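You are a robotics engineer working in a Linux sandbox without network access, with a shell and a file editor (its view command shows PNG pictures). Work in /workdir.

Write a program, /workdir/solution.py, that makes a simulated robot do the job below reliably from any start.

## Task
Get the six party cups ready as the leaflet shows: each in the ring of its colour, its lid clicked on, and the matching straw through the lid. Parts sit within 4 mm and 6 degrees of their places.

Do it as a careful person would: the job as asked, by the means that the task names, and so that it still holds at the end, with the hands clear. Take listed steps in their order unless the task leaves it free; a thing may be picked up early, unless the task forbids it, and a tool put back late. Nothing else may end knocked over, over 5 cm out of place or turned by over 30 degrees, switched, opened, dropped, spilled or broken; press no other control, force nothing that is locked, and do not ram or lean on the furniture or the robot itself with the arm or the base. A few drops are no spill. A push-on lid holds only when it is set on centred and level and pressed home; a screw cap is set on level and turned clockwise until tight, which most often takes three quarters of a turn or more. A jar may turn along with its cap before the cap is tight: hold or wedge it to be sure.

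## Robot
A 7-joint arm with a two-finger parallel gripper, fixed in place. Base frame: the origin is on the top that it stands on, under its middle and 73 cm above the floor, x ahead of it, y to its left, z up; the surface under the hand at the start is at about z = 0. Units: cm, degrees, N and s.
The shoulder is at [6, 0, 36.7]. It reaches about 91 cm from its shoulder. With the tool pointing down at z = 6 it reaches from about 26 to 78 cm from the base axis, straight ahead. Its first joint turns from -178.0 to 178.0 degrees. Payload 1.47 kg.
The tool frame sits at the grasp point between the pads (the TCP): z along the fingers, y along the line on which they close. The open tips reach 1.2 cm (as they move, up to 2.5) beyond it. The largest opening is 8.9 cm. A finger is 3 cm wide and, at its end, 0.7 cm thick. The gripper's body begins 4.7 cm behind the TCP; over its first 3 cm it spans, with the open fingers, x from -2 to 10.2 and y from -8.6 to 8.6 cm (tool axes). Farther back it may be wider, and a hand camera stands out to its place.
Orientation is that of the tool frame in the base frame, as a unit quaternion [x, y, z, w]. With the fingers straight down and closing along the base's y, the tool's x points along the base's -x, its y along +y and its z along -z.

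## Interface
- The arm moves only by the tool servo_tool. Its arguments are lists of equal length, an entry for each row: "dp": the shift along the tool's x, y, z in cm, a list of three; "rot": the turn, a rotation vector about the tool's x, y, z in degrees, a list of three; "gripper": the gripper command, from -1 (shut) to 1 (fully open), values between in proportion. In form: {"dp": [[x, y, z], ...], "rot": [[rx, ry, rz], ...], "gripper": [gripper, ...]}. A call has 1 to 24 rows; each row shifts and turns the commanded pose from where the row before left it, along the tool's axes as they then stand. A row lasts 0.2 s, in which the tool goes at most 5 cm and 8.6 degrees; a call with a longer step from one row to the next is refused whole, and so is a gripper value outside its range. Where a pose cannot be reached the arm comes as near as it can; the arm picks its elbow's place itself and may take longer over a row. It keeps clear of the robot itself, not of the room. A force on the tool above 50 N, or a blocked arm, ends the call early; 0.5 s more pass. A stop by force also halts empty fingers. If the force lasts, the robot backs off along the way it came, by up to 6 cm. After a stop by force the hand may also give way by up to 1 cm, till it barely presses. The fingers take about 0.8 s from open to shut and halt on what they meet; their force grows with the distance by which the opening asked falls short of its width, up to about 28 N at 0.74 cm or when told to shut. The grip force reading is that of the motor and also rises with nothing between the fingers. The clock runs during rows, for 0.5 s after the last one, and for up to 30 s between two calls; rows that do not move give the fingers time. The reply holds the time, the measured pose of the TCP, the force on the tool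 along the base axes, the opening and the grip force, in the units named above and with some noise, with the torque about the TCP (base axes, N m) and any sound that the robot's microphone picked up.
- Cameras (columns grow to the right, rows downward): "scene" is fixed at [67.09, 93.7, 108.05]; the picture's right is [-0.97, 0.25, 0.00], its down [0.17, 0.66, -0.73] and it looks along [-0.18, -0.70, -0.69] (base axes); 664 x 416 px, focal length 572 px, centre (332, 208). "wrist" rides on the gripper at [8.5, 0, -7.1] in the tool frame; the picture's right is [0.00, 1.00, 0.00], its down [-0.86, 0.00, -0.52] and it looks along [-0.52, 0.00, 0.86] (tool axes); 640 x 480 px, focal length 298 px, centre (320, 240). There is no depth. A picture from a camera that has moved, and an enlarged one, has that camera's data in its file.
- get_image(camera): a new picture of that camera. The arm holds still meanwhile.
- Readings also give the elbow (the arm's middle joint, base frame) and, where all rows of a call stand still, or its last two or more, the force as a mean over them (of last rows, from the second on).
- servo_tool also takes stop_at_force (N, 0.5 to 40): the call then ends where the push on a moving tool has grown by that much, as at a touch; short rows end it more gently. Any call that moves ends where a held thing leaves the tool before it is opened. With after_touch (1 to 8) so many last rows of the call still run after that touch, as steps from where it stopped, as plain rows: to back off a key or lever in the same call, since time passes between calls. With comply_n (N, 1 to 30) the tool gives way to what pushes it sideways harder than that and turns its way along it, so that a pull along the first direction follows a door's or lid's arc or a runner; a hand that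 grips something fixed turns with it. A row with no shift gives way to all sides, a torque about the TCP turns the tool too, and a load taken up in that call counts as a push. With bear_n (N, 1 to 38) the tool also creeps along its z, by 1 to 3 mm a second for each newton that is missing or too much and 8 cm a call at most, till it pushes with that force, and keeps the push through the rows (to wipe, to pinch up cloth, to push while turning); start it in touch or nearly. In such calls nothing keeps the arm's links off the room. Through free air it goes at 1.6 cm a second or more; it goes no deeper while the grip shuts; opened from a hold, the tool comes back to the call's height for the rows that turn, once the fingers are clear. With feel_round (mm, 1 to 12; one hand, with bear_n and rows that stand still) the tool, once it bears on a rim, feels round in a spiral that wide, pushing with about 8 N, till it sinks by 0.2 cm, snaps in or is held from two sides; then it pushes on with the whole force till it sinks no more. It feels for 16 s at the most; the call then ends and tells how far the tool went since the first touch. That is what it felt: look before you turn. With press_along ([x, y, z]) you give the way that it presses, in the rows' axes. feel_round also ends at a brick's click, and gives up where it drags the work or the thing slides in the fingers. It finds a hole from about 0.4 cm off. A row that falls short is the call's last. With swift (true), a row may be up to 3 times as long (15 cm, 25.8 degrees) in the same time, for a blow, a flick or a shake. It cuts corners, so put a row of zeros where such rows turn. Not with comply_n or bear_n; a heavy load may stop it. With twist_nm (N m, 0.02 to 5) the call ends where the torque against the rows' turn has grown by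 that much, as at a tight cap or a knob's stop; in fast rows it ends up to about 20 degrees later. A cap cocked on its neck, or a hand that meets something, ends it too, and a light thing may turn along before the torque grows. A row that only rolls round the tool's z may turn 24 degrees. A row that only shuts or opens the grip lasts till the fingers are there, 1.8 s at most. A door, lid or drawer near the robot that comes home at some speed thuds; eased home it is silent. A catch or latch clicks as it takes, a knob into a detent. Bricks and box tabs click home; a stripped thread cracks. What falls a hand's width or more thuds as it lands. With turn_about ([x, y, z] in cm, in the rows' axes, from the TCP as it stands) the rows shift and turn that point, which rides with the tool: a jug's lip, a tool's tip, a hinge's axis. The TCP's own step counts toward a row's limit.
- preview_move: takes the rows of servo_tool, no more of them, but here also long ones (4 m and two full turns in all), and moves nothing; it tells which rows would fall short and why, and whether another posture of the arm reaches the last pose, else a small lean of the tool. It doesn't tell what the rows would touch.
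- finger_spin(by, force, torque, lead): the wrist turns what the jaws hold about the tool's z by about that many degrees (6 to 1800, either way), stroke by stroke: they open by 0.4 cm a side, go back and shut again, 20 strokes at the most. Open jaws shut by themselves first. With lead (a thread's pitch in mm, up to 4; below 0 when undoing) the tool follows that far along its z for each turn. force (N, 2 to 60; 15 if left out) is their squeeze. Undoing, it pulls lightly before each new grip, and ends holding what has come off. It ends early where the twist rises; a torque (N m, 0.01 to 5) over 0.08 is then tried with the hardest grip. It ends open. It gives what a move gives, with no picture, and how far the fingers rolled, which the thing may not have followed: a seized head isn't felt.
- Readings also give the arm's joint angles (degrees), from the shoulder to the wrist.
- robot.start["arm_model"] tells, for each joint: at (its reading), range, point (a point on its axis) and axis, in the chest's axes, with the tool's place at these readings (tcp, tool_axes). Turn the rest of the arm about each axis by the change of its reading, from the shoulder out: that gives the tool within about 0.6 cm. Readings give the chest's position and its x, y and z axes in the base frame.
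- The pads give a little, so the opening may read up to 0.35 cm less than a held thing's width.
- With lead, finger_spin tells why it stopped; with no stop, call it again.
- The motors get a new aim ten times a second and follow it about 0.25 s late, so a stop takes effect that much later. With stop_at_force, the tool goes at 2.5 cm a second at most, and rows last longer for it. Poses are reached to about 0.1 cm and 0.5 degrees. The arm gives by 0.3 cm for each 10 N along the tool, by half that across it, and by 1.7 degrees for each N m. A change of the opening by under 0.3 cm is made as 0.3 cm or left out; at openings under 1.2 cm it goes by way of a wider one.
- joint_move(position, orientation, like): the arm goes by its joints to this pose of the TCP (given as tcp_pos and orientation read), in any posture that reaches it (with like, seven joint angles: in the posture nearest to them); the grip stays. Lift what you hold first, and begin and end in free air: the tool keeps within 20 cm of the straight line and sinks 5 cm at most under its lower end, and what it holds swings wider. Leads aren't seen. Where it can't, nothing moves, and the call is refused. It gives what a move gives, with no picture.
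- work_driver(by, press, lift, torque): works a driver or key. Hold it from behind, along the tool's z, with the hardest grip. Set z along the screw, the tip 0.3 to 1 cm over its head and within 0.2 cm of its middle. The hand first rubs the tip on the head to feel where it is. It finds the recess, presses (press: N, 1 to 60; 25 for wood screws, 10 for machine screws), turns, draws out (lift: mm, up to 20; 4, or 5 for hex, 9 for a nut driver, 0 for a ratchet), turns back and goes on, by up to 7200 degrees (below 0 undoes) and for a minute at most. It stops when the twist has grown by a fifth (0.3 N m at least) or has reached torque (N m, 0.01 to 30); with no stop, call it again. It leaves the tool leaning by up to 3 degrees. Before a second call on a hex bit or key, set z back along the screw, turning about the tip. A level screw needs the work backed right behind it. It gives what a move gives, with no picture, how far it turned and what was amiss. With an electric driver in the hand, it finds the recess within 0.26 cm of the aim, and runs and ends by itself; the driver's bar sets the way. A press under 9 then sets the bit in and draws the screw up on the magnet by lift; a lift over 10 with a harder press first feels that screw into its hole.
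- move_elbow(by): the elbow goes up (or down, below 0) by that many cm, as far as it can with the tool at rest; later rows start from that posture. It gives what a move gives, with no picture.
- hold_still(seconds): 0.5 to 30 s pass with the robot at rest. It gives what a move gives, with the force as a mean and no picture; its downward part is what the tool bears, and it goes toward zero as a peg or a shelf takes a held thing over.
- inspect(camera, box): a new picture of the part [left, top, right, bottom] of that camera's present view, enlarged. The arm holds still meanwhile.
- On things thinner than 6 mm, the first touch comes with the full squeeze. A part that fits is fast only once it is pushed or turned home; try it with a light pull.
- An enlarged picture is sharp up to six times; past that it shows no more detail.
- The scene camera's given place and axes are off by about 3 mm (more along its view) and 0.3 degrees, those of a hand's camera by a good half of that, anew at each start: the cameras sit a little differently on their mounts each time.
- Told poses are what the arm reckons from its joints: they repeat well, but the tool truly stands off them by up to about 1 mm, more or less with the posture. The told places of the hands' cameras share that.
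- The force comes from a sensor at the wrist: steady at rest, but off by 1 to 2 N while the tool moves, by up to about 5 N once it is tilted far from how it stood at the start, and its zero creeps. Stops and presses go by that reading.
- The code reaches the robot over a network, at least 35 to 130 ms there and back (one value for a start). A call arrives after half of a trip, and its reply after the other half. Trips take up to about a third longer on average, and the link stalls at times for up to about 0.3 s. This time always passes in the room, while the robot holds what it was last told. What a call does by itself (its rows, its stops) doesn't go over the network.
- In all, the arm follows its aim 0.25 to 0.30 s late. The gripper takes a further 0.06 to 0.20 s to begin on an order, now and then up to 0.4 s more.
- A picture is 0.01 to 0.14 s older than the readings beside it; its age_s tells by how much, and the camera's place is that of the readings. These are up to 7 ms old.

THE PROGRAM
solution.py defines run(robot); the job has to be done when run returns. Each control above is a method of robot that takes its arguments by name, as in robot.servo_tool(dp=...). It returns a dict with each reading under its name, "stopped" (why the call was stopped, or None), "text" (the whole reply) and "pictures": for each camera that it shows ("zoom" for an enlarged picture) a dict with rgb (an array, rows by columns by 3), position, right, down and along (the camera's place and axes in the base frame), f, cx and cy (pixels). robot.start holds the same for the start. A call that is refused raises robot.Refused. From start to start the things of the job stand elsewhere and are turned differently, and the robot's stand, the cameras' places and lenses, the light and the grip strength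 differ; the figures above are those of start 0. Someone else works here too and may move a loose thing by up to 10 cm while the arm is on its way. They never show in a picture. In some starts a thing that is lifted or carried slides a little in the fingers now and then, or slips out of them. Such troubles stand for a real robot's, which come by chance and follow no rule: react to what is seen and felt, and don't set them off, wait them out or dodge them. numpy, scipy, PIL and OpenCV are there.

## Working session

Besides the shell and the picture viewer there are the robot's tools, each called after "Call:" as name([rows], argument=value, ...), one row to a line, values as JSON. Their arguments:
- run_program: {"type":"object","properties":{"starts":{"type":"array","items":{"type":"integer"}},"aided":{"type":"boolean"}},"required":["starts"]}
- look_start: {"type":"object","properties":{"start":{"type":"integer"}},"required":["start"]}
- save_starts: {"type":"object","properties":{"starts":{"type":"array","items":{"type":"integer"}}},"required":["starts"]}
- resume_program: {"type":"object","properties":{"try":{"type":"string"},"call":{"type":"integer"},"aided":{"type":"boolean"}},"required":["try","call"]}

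Start 0 reads:
clock: 0.0
tcp_pos: [19.9, -41.43, 28.42]
orientation: [0.0, 1.0, 0.0, 0.0]
wrist_force: [0.0, 0.0, 0.0]
torque: [0.0, 0.0, 0.0]
finger_gap: 8.88
gripper_force: 0.1
joint angles: [-73.3, -3.4, 1.9, 128.1, 0.1, 55.3, 108.5]
elbow: [7.18, -3.29, 66.3]
chest position: [0.01, -0.0, 36.68]
chest axes: [[1.0, -0.0002, 0.0], [0.0002, 1.0, 0.0], [0.0, 0.0, 1.0]]
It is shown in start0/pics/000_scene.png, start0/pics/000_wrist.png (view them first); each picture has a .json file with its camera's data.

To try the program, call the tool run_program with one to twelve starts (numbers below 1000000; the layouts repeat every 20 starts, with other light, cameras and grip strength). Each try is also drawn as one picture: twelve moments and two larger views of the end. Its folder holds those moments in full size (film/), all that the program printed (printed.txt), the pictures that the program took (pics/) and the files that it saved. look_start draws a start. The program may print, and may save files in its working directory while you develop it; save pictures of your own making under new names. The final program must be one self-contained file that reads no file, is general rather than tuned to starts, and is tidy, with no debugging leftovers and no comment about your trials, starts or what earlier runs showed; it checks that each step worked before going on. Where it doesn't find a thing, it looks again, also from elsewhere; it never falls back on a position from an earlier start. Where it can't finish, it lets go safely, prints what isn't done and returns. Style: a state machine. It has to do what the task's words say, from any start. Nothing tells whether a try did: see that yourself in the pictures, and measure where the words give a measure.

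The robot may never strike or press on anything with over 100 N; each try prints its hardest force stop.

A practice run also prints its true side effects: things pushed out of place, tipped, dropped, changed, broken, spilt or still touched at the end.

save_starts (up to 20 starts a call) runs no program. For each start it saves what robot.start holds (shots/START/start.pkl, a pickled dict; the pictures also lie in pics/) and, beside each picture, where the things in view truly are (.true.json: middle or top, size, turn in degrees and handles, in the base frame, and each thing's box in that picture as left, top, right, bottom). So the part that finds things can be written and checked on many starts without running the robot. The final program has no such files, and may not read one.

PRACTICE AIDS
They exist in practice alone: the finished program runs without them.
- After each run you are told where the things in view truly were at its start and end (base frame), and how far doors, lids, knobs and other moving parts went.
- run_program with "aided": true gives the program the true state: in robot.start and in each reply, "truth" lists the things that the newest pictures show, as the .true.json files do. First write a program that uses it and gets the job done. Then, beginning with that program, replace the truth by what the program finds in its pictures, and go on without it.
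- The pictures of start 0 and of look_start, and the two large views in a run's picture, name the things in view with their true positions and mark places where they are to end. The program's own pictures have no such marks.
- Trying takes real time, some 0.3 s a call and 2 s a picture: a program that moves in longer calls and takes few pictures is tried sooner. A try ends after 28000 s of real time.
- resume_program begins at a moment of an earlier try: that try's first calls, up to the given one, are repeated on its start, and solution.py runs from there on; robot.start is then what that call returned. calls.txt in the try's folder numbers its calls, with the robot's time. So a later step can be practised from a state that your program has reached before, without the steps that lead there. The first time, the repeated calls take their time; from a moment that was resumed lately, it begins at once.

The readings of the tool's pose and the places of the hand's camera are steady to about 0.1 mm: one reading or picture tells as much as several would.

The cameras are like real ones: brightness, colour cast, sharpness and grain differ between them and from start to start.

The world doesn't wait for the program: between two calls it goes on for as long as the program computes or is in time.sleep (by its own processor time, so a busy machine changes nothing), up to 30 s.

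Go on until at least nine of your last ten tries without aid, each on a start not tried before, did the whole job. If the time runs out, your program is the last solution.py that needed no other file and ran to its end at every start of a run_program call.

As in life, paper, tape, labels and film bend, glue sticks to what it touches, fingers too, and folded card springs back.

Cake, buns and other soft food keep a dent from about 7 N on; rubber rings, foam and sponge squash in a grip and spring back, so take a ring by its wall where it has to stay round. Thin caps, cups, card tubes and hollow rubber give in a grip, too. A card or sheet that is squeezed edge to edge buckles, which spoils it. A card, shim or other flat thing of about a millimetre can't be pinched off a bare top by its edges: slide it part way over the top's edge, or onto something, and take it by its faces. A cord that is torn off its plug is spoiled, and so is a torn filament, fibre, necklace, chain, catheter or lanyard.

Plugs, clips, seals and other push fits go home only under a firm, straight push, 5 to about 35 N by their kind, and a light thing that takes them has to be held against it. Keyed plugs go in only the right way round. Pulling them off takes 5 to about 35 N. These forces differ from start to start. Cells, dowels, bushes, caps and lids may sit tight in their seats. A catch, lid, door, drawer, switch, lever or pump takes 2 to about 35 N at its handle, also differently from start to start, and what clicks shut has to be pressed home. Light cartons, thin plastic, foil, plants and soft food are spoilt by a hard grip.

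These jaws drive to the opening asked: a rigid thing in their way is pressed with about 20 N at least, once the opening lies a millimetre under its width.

```bash
cd /workdir && ls -laR . | head -50 && cat start0/pics/*.json; nproc; python3 -V
```

```text
.:
total 16
drwxr-xr-x  4 agent agent 4096 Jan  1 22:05 .
drwxr-xr-x 22 root  root  4096 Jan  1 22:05 ..
drwxr-xr-x  2 agent agent 4096 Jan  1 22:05 pics
drwxr-xr-x  3 agent agent 4096 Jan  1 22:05 start0

./pics:
total 8
drwxr-xr-x 2 agent agent 4096 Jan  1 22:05 .
drwxr-xr-x 4 agent agent 4096 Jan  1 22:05 ..

./start0:
total 12
drwxr-xr-x 3 agent agent 4096 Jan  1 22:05 .
drwxr-xr-x 4 agent agent 4096 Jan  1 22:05 ..
drwxr-xr-x 2 agent agent 4096 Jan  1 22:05 pics

./start0/pics:
total 824
drwxr-xr-x 2 agent agent   4096 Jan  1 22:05 .
drwxr-xr-x 3 agent agent   4096 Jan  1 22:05 ..
-rw-r--r-- 1 agent agent    195 Jan  1  1970 000_scene.json
-rw-r--r-- 1 agent agent 380776 Jan  1  1970 000_scene.png
-rw-r--r-- 1 agent agent    193 Jan  1  1970 000_wrist.json
-rw-r--r-- 1 agent agent 443134 Jan  1  1970 000_wrist.png
{"position": [67.09, 93.7, 108.05], "right": [-0.9681, 0.2505, 0.0], "down": [0.1719, 0.6643, -0.7274], "along": [-0.1822, -0.7042, -0.6862], "f": 571.5, "cx": 332.0, "cy": 208.0, "age_s": 0.037}{"position": [11.46, -41.39, 35.52], "right": [-0.0011, 1.0, 0.0012], "down": [0.8552, 0.0003, 0.5183], "along": [0.5183, 0.0016, -0.8552], "f": 298.0, "cx": 320.0, "cy": 240.0, "age_s": 0.046}2
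Python 3.13.15
```

View /workdir/start0/pics/000_scene.png

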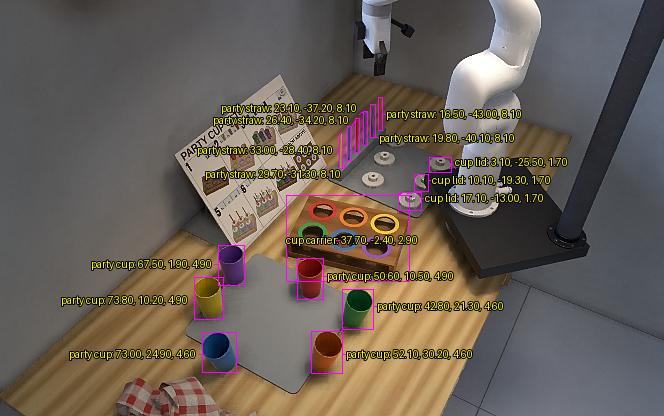

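View /workdir/start0/pics/000_wrist.png

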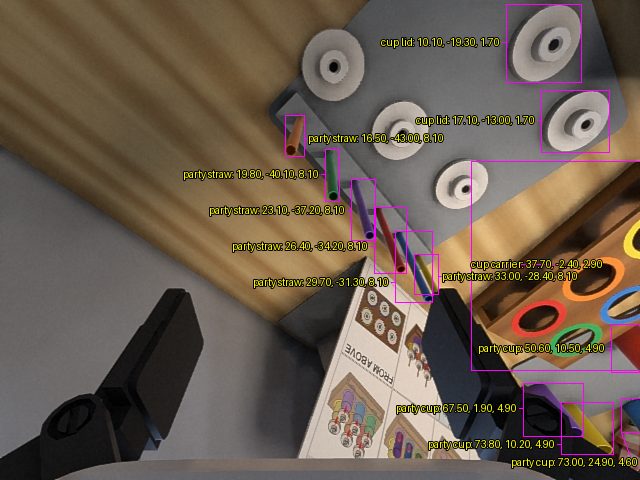

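Call:
save_starts(starts=[0,1,2,3,4,5,6,7,8,9,10,11,12,13,14,15,16,17,18,19])

```text
shots/0: start.pkl, pics/000_scene.true.json, pics/000_wrist.true.json
shots/1: start.pkl, pics/000_scene.true.json, pics/000_wrist.true.json
shots/2: start.pkl, pics/000_scene.true.json, pics/000_wrist.true.json
shots/3: start.pkl, pics/000_scene.true.json, pics/000_wrist.true.json
shots/4: start.pkl, pics/000_scene.true.json, pics/000_wrist.true.json
shots/5: start.pkl, pics/000_scene.true.json, pics/000_wrist.true.json
shots/6: start.pkl, pics/000_scene.true.json, pics/000_wrist.true.json
shots/7: start.pkl, pics/000_scene.true.json, pics/000_wrist.true.json
shots/8: start.pkl, pics/000_scene.true.json, pics/000_wrist.true.json
shots/9: start.pkl, pics/000_scene.true.json, pics/000_wrist.true.json
shots/10: start.pkl, pics/000_scene.true.json, pics/000_wrist.true.json
shots/11: start.pkl, pics/000_scene.true.json, pics/000_wrist.true.json
shots/12: start.pkl, pics/000_scene.true.json, pics/000_wrist.true.json
shots/13: start.pkl, pics/000_scene.true.json, pics/000_wrist.true.json
shots/14: start.pkl, pics/000_scene.true.json, pics/000_wrist.true.json
shots/15: start.pkl, pics/000_scene.true.json, pics/000_wrist.true.json
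shots/16: start.pkl, pics/000_scene.true.json, pics/000_wrist.true.json
shots/17: start.pkl, pics/000_scene.true.json, pics/000_wrist.true.json
shots/18: start.pkl, pics/000_scene.true.json, pics/000_wrist.true.json
shots/19: start.pkl, pics/000_scene.true.json, pics/000_wrist.true.json
```

```bash
cd /workdir && ls -R shots/0; cat shots/0/pics/000_scene.true.json; echo; cat shots/0/pics/000_wrist.true.json; python3 -c "
import pickle
d=pickle.load(open('shots/0/start.pkl','rb'))
for k,v in d.items():
    if k=='pictures':
        for c,p in v.items(): print(c,{a:(b if a!='rgb' else b.shape) for a,b in p.items()})
    else: print(k,v)
"
```

```text
shots/0:
pics
start.pkl

shots/0/pics:
000_scene.json
000_scene.png
000_scene.true.json
000_wrist.json
000_wrist.png
000_wrist.true.json
{"time_s": 0.0, "things": [{"name": "cup carrier", "centre": [37.7, -2.4, 2.9], "size": [27.0, 17.6, 5.8], "yaw": 148.0, "tilt": 0, "foot_top_z": [0.0, 5.8], "box": [286, 195, 409, 281]}, {"name": "party cup", "centre": [50.6, 10.5, 4.9], "size": [5.8, 5.8, 8.5], "yaw": -115.0, "tilt": 0, "foot_top_z": [0.6, 9.1], "box": [297, 258, 323, 299]}, {"name": "party straw", "centre": [26.4, -34.2, 8.1], "size": [0.8, 0.8, 15.0], "yaw": -138.0, "tilt": 0, "foot_top_z": [0.6, 15.6], "box": [355, 118, 359, 152]}, {"name": "party cup", "centre": [52.1, 30.2, 4.6], "size": [5.8, 5.8, 8.5], "yaw": 2.0, "tilt": 12, "foot_top_z": [-0.4, 9.6], "box": [311, 331, 342, 373]}, {"name": "party straw", "centre": [16.5, -43.0, 8.1], "size": [0.8, 0.8, 15.0], "yaw": -138.0, "tilt": 0, "foot_top_z": [0.6, 15.6], "box": [378, 97, 382, 130]}, {"name": "party cup", "centre": [73.8, 10.2, 4.9], "size": [5.8, 5.8, 8.5], "yaw": 5.0, "tilt": 0, "foot_top_z": [0.6, 9.1], "box": [194, 277, 223, 319]}, {"name": "party straw",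 "centre": [33.0, -28.4, 8.1], "size": [0.8, 0.8, 15.0], "yaw": -138.0, "tilt": 0, "foot_top_z": [0.6, 15.6], "box": [339, 133, 342, 168]}, {"name": "party cup", "centre": [42.8, 21.3, 4.6], "size": [5.8, 5.8, 8.5], "yaw": -49.0, "tilt": 10, "foot_top_z": [-0.2, 9.3], "box": [342, 289, 373, 329]}, {"name": "party straw", "centre": [19.8, -40.1, 8.1], "size": [0.8, 0.8, 15.0], "yaw": -138.0, "tilt": 0, "foot_top_z": [0.6, 15.6], "box": [370, 104, 375, 137]}, {"name": "party cup", "centre": [73.0, 24.9, 4.6], "size": [5.8, 5.8, 8.5], "yaw": 8.0, "tilt": 11, "foot_top_z": [-0.3, 9.5], "box": [202, 332, 236, 372]}, {"name": "party straw", "centre": [29.7, -31.3, 8.1], "size": [0.8, 0.8, 15.0], "yaw": -138.0, "tilt": 0, "foot_top_z": [0.6, 15.6], "box": [347, 126, 351, 160]}, {"name": "party cup", "centre": [67.5, 1.9, 4.9], "size": [5.8, 5.8, 8.5], "yaw": 37.0, "tilt": 0, "foot_top_z": [0.6, 9.1], "box": [218, 245, 244, 285]}, {"name": "party straw", "centre": [23.1, -37.2, 8.1], "size": [0.8, 0.8, 15.0], "yaw": -138.0, "tilt": 0, "foot_top_z": [0.6, 15.6], "box": [363, 111, 367, 145]}, {"name": "cup lid", "centre": [17.1, -13.0, 1.7], "size": [6.3, 6.3, 2.2], "yaw": -138.0, "tilt": 0, "foot_top_z": [0.6, 2.9], "box": [398, 192, 421, 210]}, {"name": "cup lid", "centre": [10.1, -19.3, 1.7], "size": [6.3, 6.3, 2.2], "yaw": -138.0, "tilt": 0, "foot_top_z": [0.6, 2.9], "box": [414, 174, 428, 191]}, {"name": "cup lid", "centre": [3.1, -25.5, 1.7], "size": [6.3, 6.3, 2.2], "yaw": -138.0, "tilt": 0, "foot_top_z": [0.6, 2.9], "box": [429, 157, 451, 172]}]}
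{"time_s": 0.0, "things": [{"name": "cup carrier", "centre": [37.7, -2.4, 2.9], "size": [27.0, 17.6, 5.8], "yaw": 148.0, "tilt": 0, "foot_top_z": [0.0, 5.8], "box": [471, 161, 640, 370]}, {"name": "party cup", "centre": [50.6, 10.5, 4.9], "size": [5.8, 5.8, 8.5], "yaw": -115.0, "tilt": 0, "foot_top_z": [0.6, 9.1], "box": [611, 324, 640, 372]}, {"name": "party straw", "centre": [26.4, -34.2, 8.1], "size": [0.8, 0.8, 15.0], "yaw": -138.0, "tilt": 0, "foot_top_z": [0.6, 15.6], "box": [374, 207, 406, 273]}, {"name": "party cup", "centre": [52.1, 30.2, 4.6], "size": [5.8, 5.8, 8.5], "yaw": 2.0, "tilt": 12, "foot_top_z": [-0.4, 9.6]}, {"name": "party straw", "centre": [16.5, -43.0, 8.1], "size": [0.8, 0.8, 15.0], "yaw": -138.0, "tilt": 0, "foot_top_z": [0.6, 15.6], "box": [285, 115, 304, 156]}, {"name": "party cup", "centre": [73.8, 10.2, 4.9], "size": [5.8, 5.8, 8.5], "yaw": 5.0, "tilt": 0, "foot_top_z": [0.6, 9.1], "box": [561, 402, 613, 454]}, {"name": "party straw", "centre": [33.0, -28.4, 8.1], "size": [0.8, 0.8, 15.0], "yaw": -138.0, "tilt": 0, "foot_top_z": [0.6, 15.6], "box": [414, 254, 438, 294]}, {"name": "party cup", "centre": [42.8, 21.3, 4.6], "size": [5.8, 5.8, 8.5], "yaw": -49.0, "tilt": 10, "foot_top_z": [-0.2, 9.3]}, {"name": "party straw", "centre": [19.8, -40.1, 8.1], "size": [0.8, 0.8, 15.0], "yaw": -138.0, "tilt": 0, "foot_top_z": [0.6, 15.6], "box": [325, 149, 339, 201]}, {"name": "party cup", "centre": [73.0, 24.9, 4.6], "size": [5.8, 5.8, 8.5], "yaw": 8.0, "tilt": 11, "foot_top_z": [-0.3, 9.5], "box": [621, 398, 640, 432]}, {"name": "party straw", "centre": [29.7, -31.3, 8.1], "size": [0.8, 0.8, 15.0], "yaw": -138.0, "tilt": 0, "foot_top_z": [0.6, 15.6], "box": [395, 231, 432, 302]}, {"name": "party cup", "centre": [67.5, 1.9, 4.9], "size": [5.8, 5.8, 8.5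], "yaw": 37.0, "tilt": 0, "foot_top_z": [0.6, 9.1], "box": [523, 383, 583, 436]}, {"name": "party straw", "centre": [23.1, -37.2, 8.1], "size": [0.8, 0.8, 15.0], "yaw": -138.0, "tilt": 0, "foot_top_z": [0.6, 15.6], "box": [351, 179, 375, 240]}, {"name": "cup lid", "centre": [17.1, -13.0, 1.7], "size": [6.3, 6.3, 2.2], "yaw": -138.0, "tilt": 0, "foot_top_z": [0.6, 2.9], "box": [541, 90, 609, 152]}, {"name": "cup lid", "centre": [10.1, -19.3, 1.7], "size": [6.3, 6.3, 2.2], "yaw": -138.0, "tilt": 0, "foot_top_z": [0.6, 2.9], "box": [506, 4, 581, 82]}, {"name": "cup lid", "centre": [3.1, -25.5, 1.7], "size": [6.3, 6.3, 2.2], "yaw": -138.0, "tilt": 0, "foot_top_z": [0.6, 2.9]}]}stopped None
text clock: 0.0
tcp_pos: [19.9, -41.43, 28.42]
orientation: [0.0, 1.0, 0.0, 0.0]
wrist_force: [0.0, 0.0, 0.0]
torque: [0.0, 0.0, 0.0]
finger_gap: 8.88
gripper_force: 0.1
joint angles: [-73.3, -3.4, 1.9, 128.1, 0.1, 55.3, 108.5]
elbow: [7.18, -3.29, 66.3]
chest position: [0.01, -0.0, 36.68]
chest axes: [[1.0, -0.0002, 0.0], [0.0002, 1.0, 0.0], [0.0, 0.0, 1.0]]
clock 0.0
tcp_pos [19.9, -41.43, 28.42]
orientation [0.0, 1.0, 0.0, 0.0]
wrist_force [0.0, 0.0, 0.0]
torque [0.0, 0.0, 0.0]
finger_gap 8.88
gripper_force 0.1
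joint angles [-73.3, -3.4, 1.9, 128.1, 0.1, 55.3, 108.5]
elbow [7.18, -3.29, 66.3]
chest position [0.01, -0.0, 36.68]
chest axes [[1.0, -0.0002, 0.0], [0.0002, 1.0, 0.0], [0.0, 0.0, 1.0]]
scene {'position': array([ 67.09,  93.7 , 108.05]), 'right': array([-0.9681,  0.2505,  0.    ]), 'down': array([ 0.1719,  0.6643, -0.7274]), 'along': array([-0.1822, -0.7042, -0.6862]), 'f': 571.5, 'cx': 332.0, 'cy': 208.0, 'age_s': 0.037, 'rgb': (416, 664, 3)}
wrist {'position': array([ 11.46, -41.39,  35.52]), 'right': array([-0.0011,  1.    ,  0.0012]), 'down': array([8.552e-01, 3.000e-04, 5.183e-01]), 'along': array([ 0.5183,  0.0016, -0.8552]), 'f': 298.0, 'cx': 320.0, 'cy': 240.0, 'age_s': 0.046, 'rgb': (480, 640, 3)}
arm_model {'at': [-73.31, -3.36, 1.88, 128.06, 0.13, 55.32, 108.5], 'range': [[-175.0, 175.0], [-116.0, 118.0], [-175.0, 175.0], [-3.0, 181.0], [-175.0, 175.0], [-95.0, 178.0], [-175.0, 175.0]], 'point': [[6.0, 0.0, 0.0], [6.0, 0.0, 0.0], [5.51, 1.65, 29.25], [7.18, -3.32, 29.56], [17.52, -34.21, 16.43], [17.52, -34.21, 16.43], [19.93, -41.41, 6.73]], 'axis': [[0.0, 0.0, 1.0], [0.9579, 0.2872, 0.0], [-0.0168, 0.0562, 0.9983], [0.948, 0.3184, -0.0019], [0.2607, -0.7797, -0.5693], [0.9484, 0.3171, 0.0], [-0.0001, 0.0003, -1.0]], 'slides': [False, False, False, False, False, False, False], 'tcp': [19.93, -41.41, -8.25], 'tool_axes': [[-1.0, 0.0001, 0.0001], [0.0001, 1.0, 0.0003], [-0.0001, 0.0003, -1.0]]}
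```

```bash
cd /workdir && mkdir -p view && python3 -c "
import pickle, numpy as np
from PIL import Image, ImageDraw
for g in range(0,20,4):
    W=Image.new('RGB',(664*2,416*2))
    for i in range(4):
        d=pickle.load(open(f'shots/{g+i}/start.pkl','rb'))
        im=Image.fromarray(d['pictures']['scene']['rgb']); print(g+i, im.size, d['pictures']['scene']['position'], d['pictures']['scene']['f'], d['pictures']['wrist']['f'], d['pictures']['wrist']['rgb'].shape, d['tcp_pos'], d['orientation'], d['chest position'])
        ImageDraw.Draw(im).text((5,5),str(g+i),fill=(255,255,0))
        W.paste(im,((i%2)*664,(i//2)*416))
    W.save(f'view/sc{g}.png')
"
```

```text
0 (664, 416) [ 67.09  93.7  108.05] 571.5 298.0 (480, 640, 3) [19.9, -41.43, 28.42] [0.0, 1.0, 0.0, 0.0] [0.01, -0.0, 36.68]
1 (664, 416) [79.29 69.31 68.66] 401.4 298.0 (480, 640, 3) [20.19, -42.18, 26.95] [0.001, 1.0, 0.001, 0.0] [0.01, 0.02, 36.7]
2 (664, 416) [-13.29 -80.41  84.87] 512.3 298.0 (480, 640, 3) [2.14, -44.58, 25.55] [-0.001, 1.0, 0.0, -0.001] [-0.01, 0.0, 36.7]
3 (664, 416) [73.96 71.14 72.7 ] 471.3 298.0 (480, 640, 3) [26.87, -25.98, 31.12] [0.0, 1.0, 0.0, 0.0] [-0.0, 0.0, 36.7]
4 (664, 416) [-5.9  50.96 95.55] 359.8 298.0 (480, 640, 3) [44.77, 5.84, 34.65] [0.0, 1.0, 0.0, 0.001] [0.0, -0.01, 36.7]
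5 (664, 416) [66.12 57.17 76.14] 415.9 298.0 (480, 640, 3) [12.47, -45.12, 30.6] [0.0, 1.0, 0.0, 0.0] [-0.0, -0.01, 36.7]
6 (664, 416) [60.71 78.46 72.13] 416.9 298.0 (480, 640, 3) [44.58, 5.39, 31.88] [0.0, 1.0, 0.0, 0.0] [-0.0, 0.01, 36.69]
7 (664, 416) [63.16 70.08 84.73] 379.6 298.0 (480, 640, 3) [11.03, -39.44, 29.41] [0.0, 1.0, 0.0, 0.0] [-0.0, 0.0, 36.72]
8 (664, 416) [51.12 78.96 76.68] 414.2 298.0 (480, 640, 3) [26.61, -25.12, 32.96] [0.0, 1.0, 0.0, 0.0] [0.0, 0.0, 36.7]
9 (664, 416) [63.63 63.01 82.64] 380.3 298.0 (480, 640, 3) [40.22, -34.33, 26.55] [-0.001, 1.0, 0.0, -0.001] [0.01, 0.01, 36.7]
10 (664, 416) [58.81 52.6  90.58] 373.6 298.0 (480, 640, 3) [45.37, -8.94, 35.31] [0.0, 1.0, -0.003, -0.001] [0.0, 0.0, 36.68]
11 (664, 416) [57.97 84.5  68.89] 420.7 298.0 (480, 640, 3) [37.07, -20.59, 26.7] [-0.003, 1.0, -0.001, 0.0] [-0.01, -0.0, 36.71]
12 (664, 416) [60.8  80.54 69.52] 435.4 298.0 (480, 640, 3) [46.27, -1.09, 26.7] [0.0, 1.0, 0.0, 0.0] [-0.0, 0.0, 36.72]
13 (664, 416) [-9.91 62.42 90.95] 466.8 298.0 (480, 640, 3) [37.62, -21.36, 25.33] [0.0, 1.0, 0.0, 0.0] [0.0, 0.01, 36.69]
14 (664, 416) [63.76 79.09 77.28] 473.2 298.0 (480, 640, 3) [26.79, -27.51, 27.77] [0.0, 1.0, 0.0, 0.0] [-0.01, -0.01, 36.71]
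15 (664, 416) [62.94 70.16 75.96] 395.7 298.0 (480, 640, 3) [37.39, -21.95, 29.11] [0.0, 1.0, 0.0, 0.0] [0.02, -0.01, 36.72]
16 (664, 416) [43.8  65.21 76.94] 424.7 298.0 (480, 640, 3) [42.67, -17.91, 34.32] [0.0, 1.0, 0.0, 0.0] [-0.01, 0.02, 36.7]
17 (664, 416) [61.45 73.24 85.86] 377.8 298.0 (480, 640, 3) [29.18, -33.63, 35.83] [0.0, 1.0, 0.0, 0.0] [-0.0, -0.0, 36.71]
18 (664, 416) [ 4.13 37.1  91.29] 361.2 298.0 (480, 640, 3) [13.16, -51.71, 31.16] [0.0, 1.0, -0.002, 0.001] [-0.0, -0.01, 36.7]
19 (664, 416) [46.19 58.42 92.8 ] 389.1 298.0 (480, 640, 3) [48.77, -21.82, 28.45] [0.0, 1.0, 0.0, 0.001] [-0.0, 0.01, 36.69]
```

View /workdir/view/sc0.png

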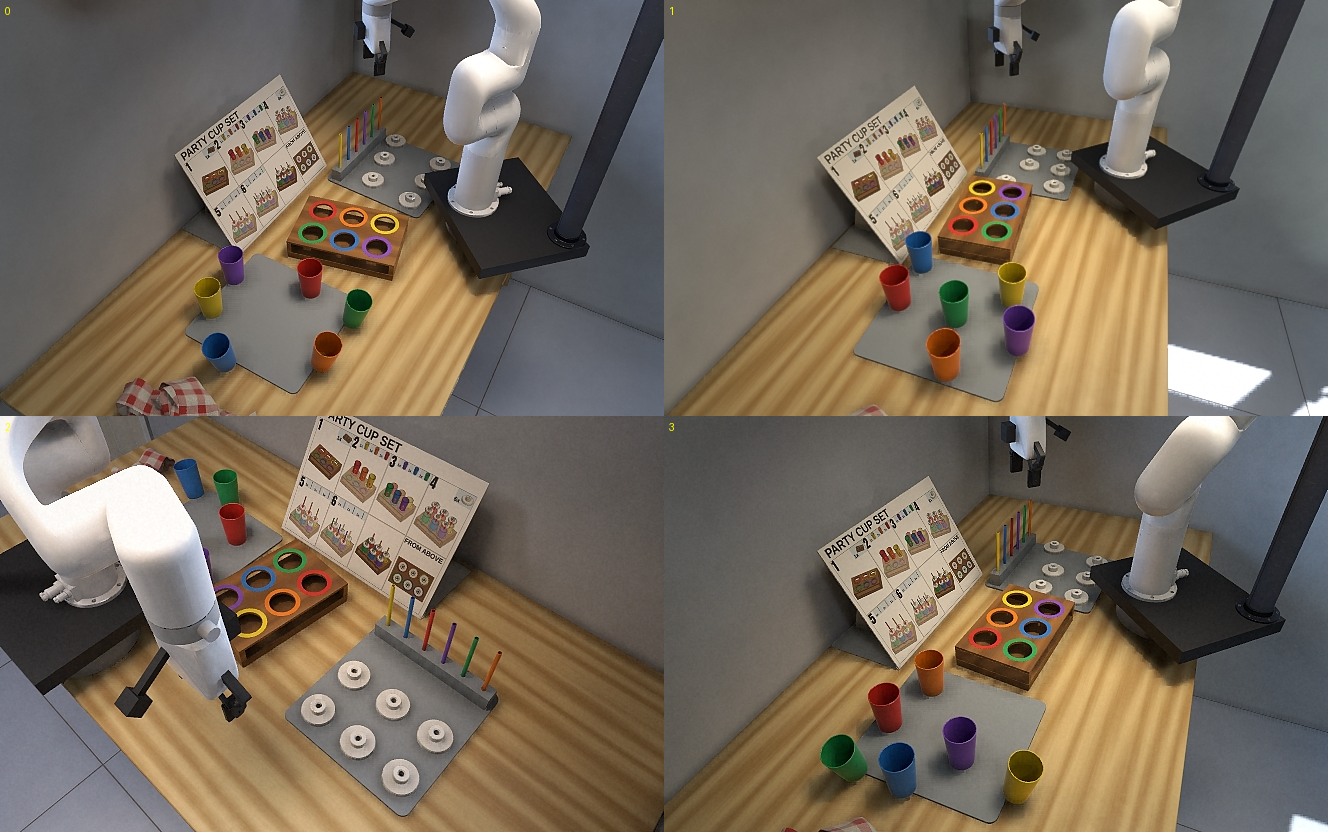

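View /workdir/view/sc4.png

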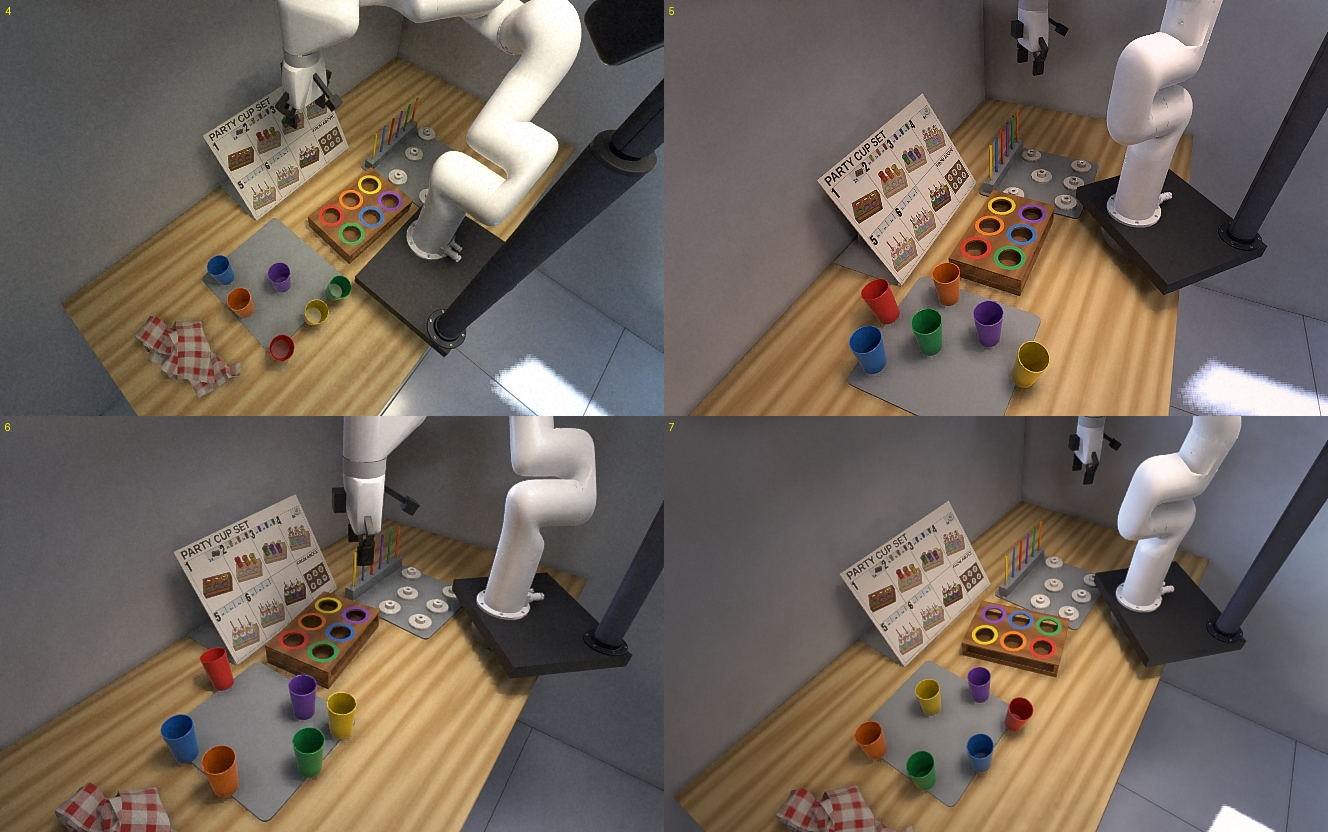

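View /workdir/view/sc8.png

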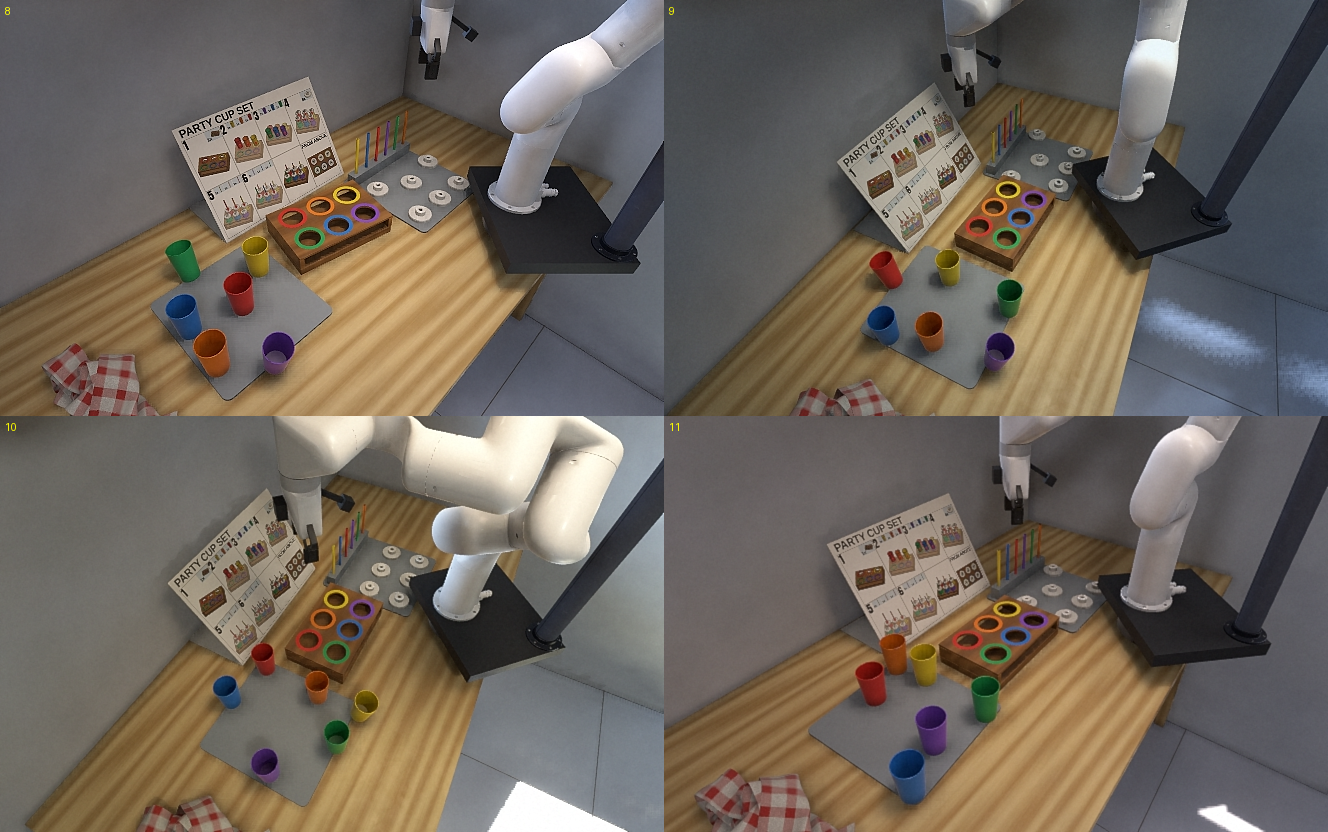

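View /workdir/view/sc12.png

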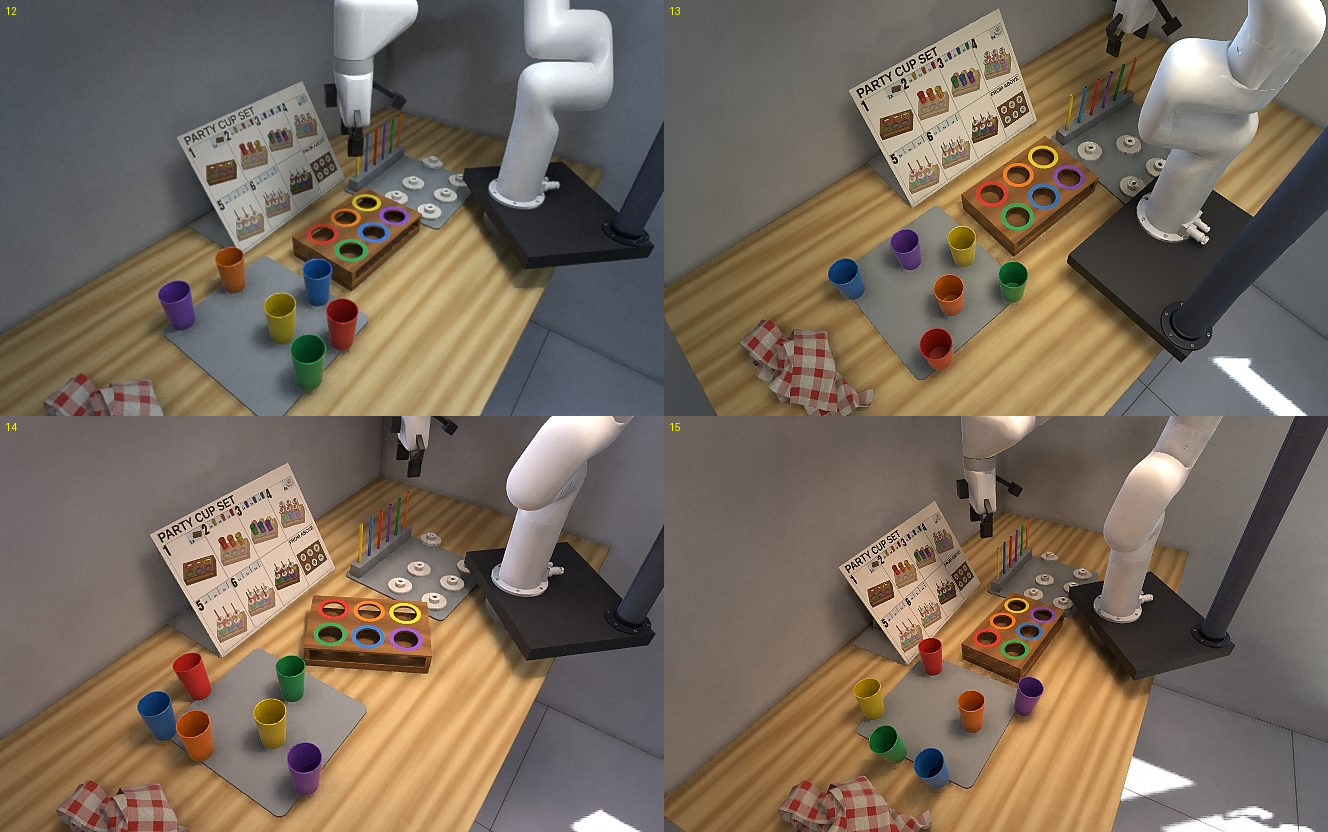

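View /workdir/view/sc16.png

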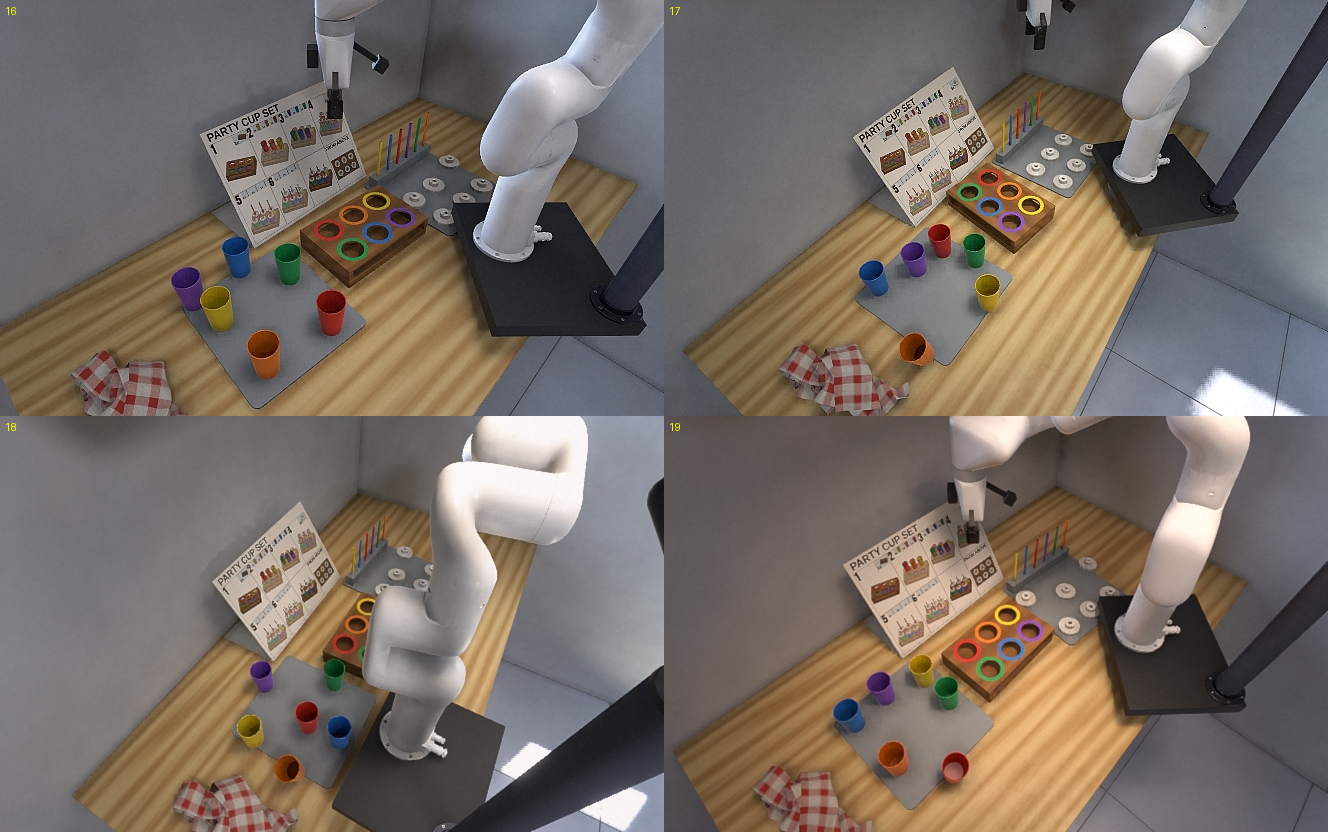

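```bash
cd /workdir && python3 -c "
import json, numpy as np
for s in range(20):
    T={}
    for c in ('scene','wrist'):
        for t in json.load(open(f'shots/{s}/pics/000_{c}.true.json'))['things']:
            T[(t['name'],tuple(t['centre']))]=t
    print('---',s)
    by={}
    for (n,c),t in T.items(): by.setdefault(n,[]).append(t)
    for n,l in by.items():
        print(' ',n,set(tuple(t['size']) for t in l),' '.join('(%.0f,%.0f%s)'%(t['centre'][0],t['centre'][1],(' t%d'%t['tilt']) if t['tilt'] else '') for t in l), 'yaw',l[0]['yaw'], l[0]['foot_top_z'])
"
```

```text
--- 0
  cup carrier {(27.0, 17.6, 5.8)} (38,-2) yaw 148.0 [0.0, 5.8]
  party cup {(5.8, 5.8, 8.5)} (51,10) (52,30 t12) (74,10) (43,21 t10) (73,25 t11) (68,2) yaw -115.0 [0.6, 9.1]
  party straw {(0.8, 0.8, 15.0)} (26,-34) (16,-43) (33,-28) (20,-40) (30,-31) (23,-37) yaw -138.0 [0.6, 15.6]
  cup lid {(6.3, 6.3, 2.2)} (17,-13) (10,-19) (3,-26) yaw -138.0 [0.6, 2.9]
--- 1
  cup carrier {(27.0, 17.6, 5.8)} (45,-5) yaw -131.0 [0.0, 5.8]
  party cup {(5.8, 5.8, 8.5)} (73,11) (69,30) (51,20) (64,20) (65,3) (56,31) yaw 152.0 [0.6, 9.1]
  party straw {(0.8, 0.8, 15.0)} (31,-31) (22,-41) (37,-25) (25,-38) (34,-28) (28,-34) yaw -135.0 [0.6, 15.6]
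  cup lid {(6.3, 6.3, 2.2)} (20,-11) (14,-17) (7,-24) yaw -135.0 [0.6, 2.9]
--- 2
  cup carrier {(27.0, 17.6, 5.8)} (30,-24) yaw 172.0 [0.0, 5.8]
  party cup {(5.8, 5.8, 8.5)} (39,-2) (28,5) (46,8) (43,19 t11) (25,-8) yaw 120.0 [0.6, 9.1]
  party straw {(0.8, 0.8, 15.0)} (40,-55) (40,-68) (40,-46) (40,-64) (40,-51) (40,-60) yaw -90.0 [0.6, 15.6]
  cup lid {(6.3, 6.3, 2.2)} (18,-48) (18,-58) (18,-67) (28,-48) yaw -90.0 [0.6, 2.9]
--- 3
  cup carrier {(27.0, 17.6, 5.8)} (38,-4) yaw -140.0 [0.0, 5.8]
  party cup {(5.8, 5.8, 8.5)} (71,9) (60,3) (54,32 t11) (80,18 t15) (72,23) (60,22) yaw 164.0 [0.6, 9.1]
  party straw {(0.8, 0.8, 15.0)} (26,-35) (16,-44) (32,-29) (19,-41) (29,-32) (23,-38) yaw -138.0 [0.6, 15.6]
  cup lid {(6.3, 6.3, 2.2)} (17,-14) (10,-20) (3,-26) yaw -138.0 [0.6, 2.9]
--- 4
  cup carrier {(27.0, 17.6, 5.8)} (28,2) yaw -94.0 [0.0, 5.8]
  party cup {(5.8, 5.8, 8.5)} (16,46 t14) (31,45) (16,34 t13) (16,26 t16) (42,43) (29,34) yaw 156.0 [-0.4, 9.7]
  party straw {(0.8, 0.8, 15.0)} (38,-25) (38,-38) (38,-16) (38,-34) (38,-20) (38,-29) yaw -89.0 [0.6, 15.6]
  cup lid {(6.3, 6.3, 2.2)} (16,-18) (28,-18) (30,-30) yaw -89.0 [0.6, 2.9]
--- 5
  cup carrier {(27.0, 17.6, 5.8)} (35,-10) yaw -135.0 [0.0, 5.8]
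  party cup {(5.8, 5.8, 8.5)} (67,-1 t13) (54,0) (46,24 t12) (60,10) (72,9) (49,13) yaw -102.0 [-0.4, 9.7]
  party straw {(0.8, 0.8, 15.0)} (24,-38) (14,-48) (30,-32) (18,-45) (27,-35) (21,-42) yaw -135.0 [0.6, 15.6]
  cup lid {(6.3, 6.3, 2.2)} (13,-18) (7,-24) (0,-31) yaw -135.0 [0.6, 2.9]
--- 6
  cup carrier {(27.0, 17.6, 5.8)} (51,-3) yaw -129.0 [0.0, 5.8]
  party cup {(5.8, 5.8, 8.5)} (76,8 t13) (74,35) (51,25) (58,33) (82,27) (58,19) yaw -22.0 [-0.4, 9.7]
  party straw {(0.8, 0.8, 15.0)} (33,-28) (23,-37) (40,-22) (27,-34) (36,-25) (30,-31) yaw -139.0 [0.6, 15.6]
  cup lid {(6.3, 6.3, 2.2)} (24,-7) (17,-13) (10,-19) yaw -139.0 [0.6, 2.9]
--- 7
  cup carrier {(27.0, 17.6, 5.8)} (42,1) yaw -29.0 [0.0, 5.8]
  party cup {(5.8, 5.8, 8.5)} (49,27 t12) (82,26) (68,18) (72,36) (59,34) (56,17) yaw -145.0 [-0.2, 9.5]
  party straw {(0.8, 0.8, 15.0)} (34,-27) (25,-36) (40,-21) (28,-33) (37,-24) (31,-30) yaw -135.0 [0.6, 15.6]
  cup lid {(6.3, 6.3, 2.2)} (24,-6) (17,-13) (10,-19) yaw -135.0 [0.6, 2.9]
--- 8
  cup carrier {(27.0, 17.6, 5.8)} (52,2) yaw -147.0 [0.0, 5.8]
  party cup {(5.8, 5.8, 8.5)} (70,26) (73,39) (68,15) (85,16 t12) (80,31) (62,39 t14) yaw -68.0 [0.6, 9.1]
  party straw {(0.8, 0.8, 15.0)} (38,-24) (29,-34) (44,-18) (32,-30) (41,-21) (35,-27) yaw -135.0 [0.6, 15.6]
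  cup lid {(6.3, 6.3, 2.2)} (28,-4) (21,-10) (14,-17) yaw -135.0 [0.6, 2.9]
--- 9
  cup carrier {(27.0, 17.6, 5.8)} (38,-5) yaw -138.0 [0.0, 5.8]
  party cup {(5.8, 5.8, 8.5)} (72,4 t14) (65,23) (57,8) (46,21) (74,18) (53,32 t10) yaw -179.0 [-0.5, 9.7]
  party straw {(0.8, 0.8, 15.0)} (27,-35) (18,-44) (34,-29) (21,-41) (30,-32) (24,-38) yaw -135.0 [0.6, 15.6]
  cup lid {(6.3, 6.3, 2.2)} (17,-14) (10,-21) (4,-28) yaw -135.0 [0.6, 2.9]
--- 10
  cup carrier {(27.0, 17.6, 5.8)} (39,-6) yaw -135.0 [0.0, 5.8]
  party cup {(5.8, 5.8, 8.5)} (60,-1) (50,11) (40,19 t10) (49,24) (71,5) (66,26) yaw -98.0 [0.6, 9.1]
  party straw {(0.8, 0.8, 15.0)} (27,-33) (17,-42) (33,-27) (20,-39) (30,-30) (24,-36) yaw -135.0 [0.6, 15.6]
  cup lid {(6.3, 6.3, 2.2)} (16,-13) (10,-19) (3,-26) yaw -135.0 [0.6, 2.9]
--- 11
  cup carrier {(27.0, 17.6, 5.8)} (44,2) yaw -135.0 [0.0, 5.8]
  party cup {(5.8, 5.8, 8.5)} (74,16) (70,7) (63,12) (51,24) (66,40) (62,31) yaw -66.0 [0.6, 9.1]
  party straw {(0.8, 0.8, 15.0)} (34,-28) (25,-37) (41,-22) (28,-34) (38,-25) (31,-31) yaw -135.0 [0.6, 15.6]
  cup lid {(6.3, 6.3, 2.2)} (24,-7) (17,-14) (11,-20) yaw -135.0 [0.6, 2.9]
--- 12
  cup carrier {(27.0, 17.6, 5.8)} (44,2) yaw -139.0 [0.0, 5.8]
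  party cup {(5.8, 5.8, 8.5)} (52,29) (73,13) (63,27) (59,36) (56,18) (83,21) yaw -42.0 [0.6, 9.1]
  party straw {(0.8, 0.8, 15.0)} (34,-28) (25,-37) (41,-22) (28,-34) (38,-25) (31,-31) yaw -135.0 [0.6, 15.6]
  cup lid {(6.3, 6.3, 2.2)} (24,-7) (17,-14) (11,-20) yaw -135.0 [0.6, 2.9]
--- 13
  cup carrier {(27.0, 17.6, 5.8)} (33,12) yaw -91.0 [0.0, 5.8]
  party cup {(5.8, 5.8, 8.5)} (18,52) (25,43) (32,34) (18,32) (41,56) (39,43) yaw 62.0 [0.6, 9.1]
  party straw {(0.8, 0.8, 15.0)} (40,-17) (39,-30) (40,-8) (39,-26) (40,-12) (40,-21) yaw -94.0 [0.6, 15.6]
  cup lid {(6.3, 6.3, 2.2)} (18,-8) (18,-17) (33,-9) yaw -94.0 [0.6, 2.9]
--- 14
  cup carrier {(27.0, 17.6, 5.8)} (43,4) yaw 165.0 [0.0, 5.8]
  party cup {(5.8, 5.8, 8.5)} (81,13 t12) (79,28) (66,28) (61,17) (86,22) (61,38) yaw -154.0 [-0.3, 9.5]
  party straw {(0.8, 0.8, 15.0)} (33,-27) (23,-36) (39,-21) (26,-33) (36,-24) (29,-30) yaw -138.0 [0.6, 15.6]
  cup lid {(6.3, 6.3, 2.2)} (23,-6) (16,-12) (9,-18) yaw -138.0 [0.6, 2.9]
--- 15
  cup carrier {(27.0, 17.6, 5.8)} (33,-6) yaw -139.0 [0.0, 5.8]
  party cup {(5.8, 5.8, 8.5)} (57,-2) (52,18) (72,7) (70,20 t15) (62,28 t12) (38,17 t10) yaw 43.0 [0.6, 9.1]
  party straw {(0.8, 0.8, 15.0)} (23,-38) (14,-47) (30,-32) (17,-44) (26,-35) (20,-41) yaw -136.0 [0.6, 15.6]
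  cup lid {(6.3, 6.3, 2.2)} (13,-17) (6,-23) (-0,-30) yaw -136.0 [0.6, 2.9]
--- 16
  cup carrier {(27.0, 17.6, 5.8)} (35,-10) yaw -139.0 [0.0, 5.8]
  party cup {(5.8, 5.8, 8.5)} (44,15) (56,24) (66,14) (53,2) (65,0) (73,9) yaw 33.0 [0.6, 9.1]
  party straw {(0.8, 0.8, 15.0)} (24,-38) (14,-48) (30,-32) (18,-45) (27,-35) (21,-42) yaw -135.0 [0.6, 15.6]
  cup lid {(6.3, 6.3, 2.2)} (13,-18) (7,-24) (0,-31) yaw -135.0 [0.6, 2.9]
--- 17
  cup carrier {(27.0, 17.6, 5.8)} (46,0) yaw 126.0 [0.0, 5.8]
  party cup {(5.8, 5.8, 8.5)} (65,12) (72,40 t12) (55,29) (56,17) (81,20) (72,16) yaw 60.0 [0.6, 9.1]
  party straw {(0.8, 0.8, 15.0)} (34,-28) (25,-37) (41,-22) (28,-34) (38,-25) (31,-31) yaw -136.0 [0.6, 15.6]
  cup lid {(6.3, 6.3, 2.2)} (24,-7) (18,-14) (11,-20) yaw -136.0 [0.6, 2.9]
--- 18
  cup carrier {(27.0, 17.6, 5.8)} (28,-27) yaw -89.0 [0.0, 5.8]
  party cup {(5.8, 5.8, 8.5)} (30,6) (26,19 t16) (40,16) (30,-8) (21,6) (47,2) yaw -115.0 [0.6, 9.1]
  party straw {(0.8, 0.8, 15.0)} (44,-57) (43,-70) (44,-48) (43,-66) (44,-52) (44,-61) yaw -94.0 [0.6, 15.6]
  cup lid {(6.3, 6.3, 2.2)} (22,-48) (22,-57) (21,-67) yaw -94.0 [0.6, 2.9]
--- 19
  cup carrier {(27.0, 17.6, 5.8)} (43,-2) yaw -134.0 [0.0, 5.8]
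  party cup {(5.8, 5.8, 8.5)} (54,32 t11) (67,29) (63,7) (56,14) (79,19) (72,12) yaw -155.0 [-0.3, 9.5]
  party straw {(0.8, 0.8, 15.0)} (30,-31) (20,-39) (37,-25) (23,-37) (33,-28) (27,-34) yaw -140.0 [0.6, 15.6]
  cup lid {(6.3, 6.3, 2.2)} (22,-9) (14,-15) (7,-21) yaw -140.0 [0.6, 2.9]
```

```bash
cd /workdir && cat > solution.py <<'EOF'
import numpy as np
from scipy.spatial.transform import Rotation as Rot

def pose(r):
    return np.array(r['tcp_pos'],float), Rot.from_quat(r['orientation']).as_matrix()

def frame(yaw, pitch=0):
    return Rot.from_euler('z',yaw,degrees=True).as_matrix() @ Rot.from_euler('y',-pitch,degrees=True).as_matrix() @ np.diag([-1.,1,-1])

def run(robot):
    st={'r':robot.start}
    def go(p,R,g=1):
        p0,R0=pose(st['r']); p=np.array(p,float)
        rv=Rot.from_matrix(R0.T@R).as_rotvec(degrees=True)
        n=int(max(np.ceil(np.linalg.norm(p-p0)/4),np.ceil(np.linalg.norm(rv)/8),1))
        dp=[];rot=[];Rc=R0
        for i in range(n):
            dp.append((Rc.T@(p-p0)/n).tolist()); rot.append((rv/n).tolist()); Rc=Rc@Rot.from_rotvec(rv/n,degrees=True).as_matrix()
        for i in range(0,n,24):
            st['r']=robot.servo_tool(dp=dp[i:i+24],rot=rot[i:i+24],gripper=[g]*len(dp[i:i+24]))
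        print(st['r']['text'], list(st['r'].get('pictures',{}).keys()), list(st['r'].keys()))
    r=robot.inspect(camera='scene',box=[170,70,335,255]); print(r['text'])
    robot.inspect(camera='scene',box=[320,90,470,225])
    robot.inspect(camera='scene',box=[280,185,420,290])
    robot.inspect(camera='scene',box=[400,140,600,290])
    go([30,-25,35],frame(-40))
    go([42,-8,30],frame(-45,15))
    r=robot.get_image(camera='wrist'); print(r['text'])
    robot.inspect(camera='wrist',box=[100,100,540,430])
    go([40,-2,20],frame(0))
    robot.get_image(camera='wrist')
    go([60,18,25],frame(20))
    robot.get_image(camera='wrist')
    go([30,-15,30],frame(-40))
    go([19,-28,22],frame(-50))
    robot.get_image(camera='wrist')
    robot.inspect(camera='wrist',box=[200,100,440,280])
    print(robot.preview_move(dp=[[-70,20,10]],rot=[[0,0,0]],gripper=[1]))
EOF
```

```text
(no output)
```

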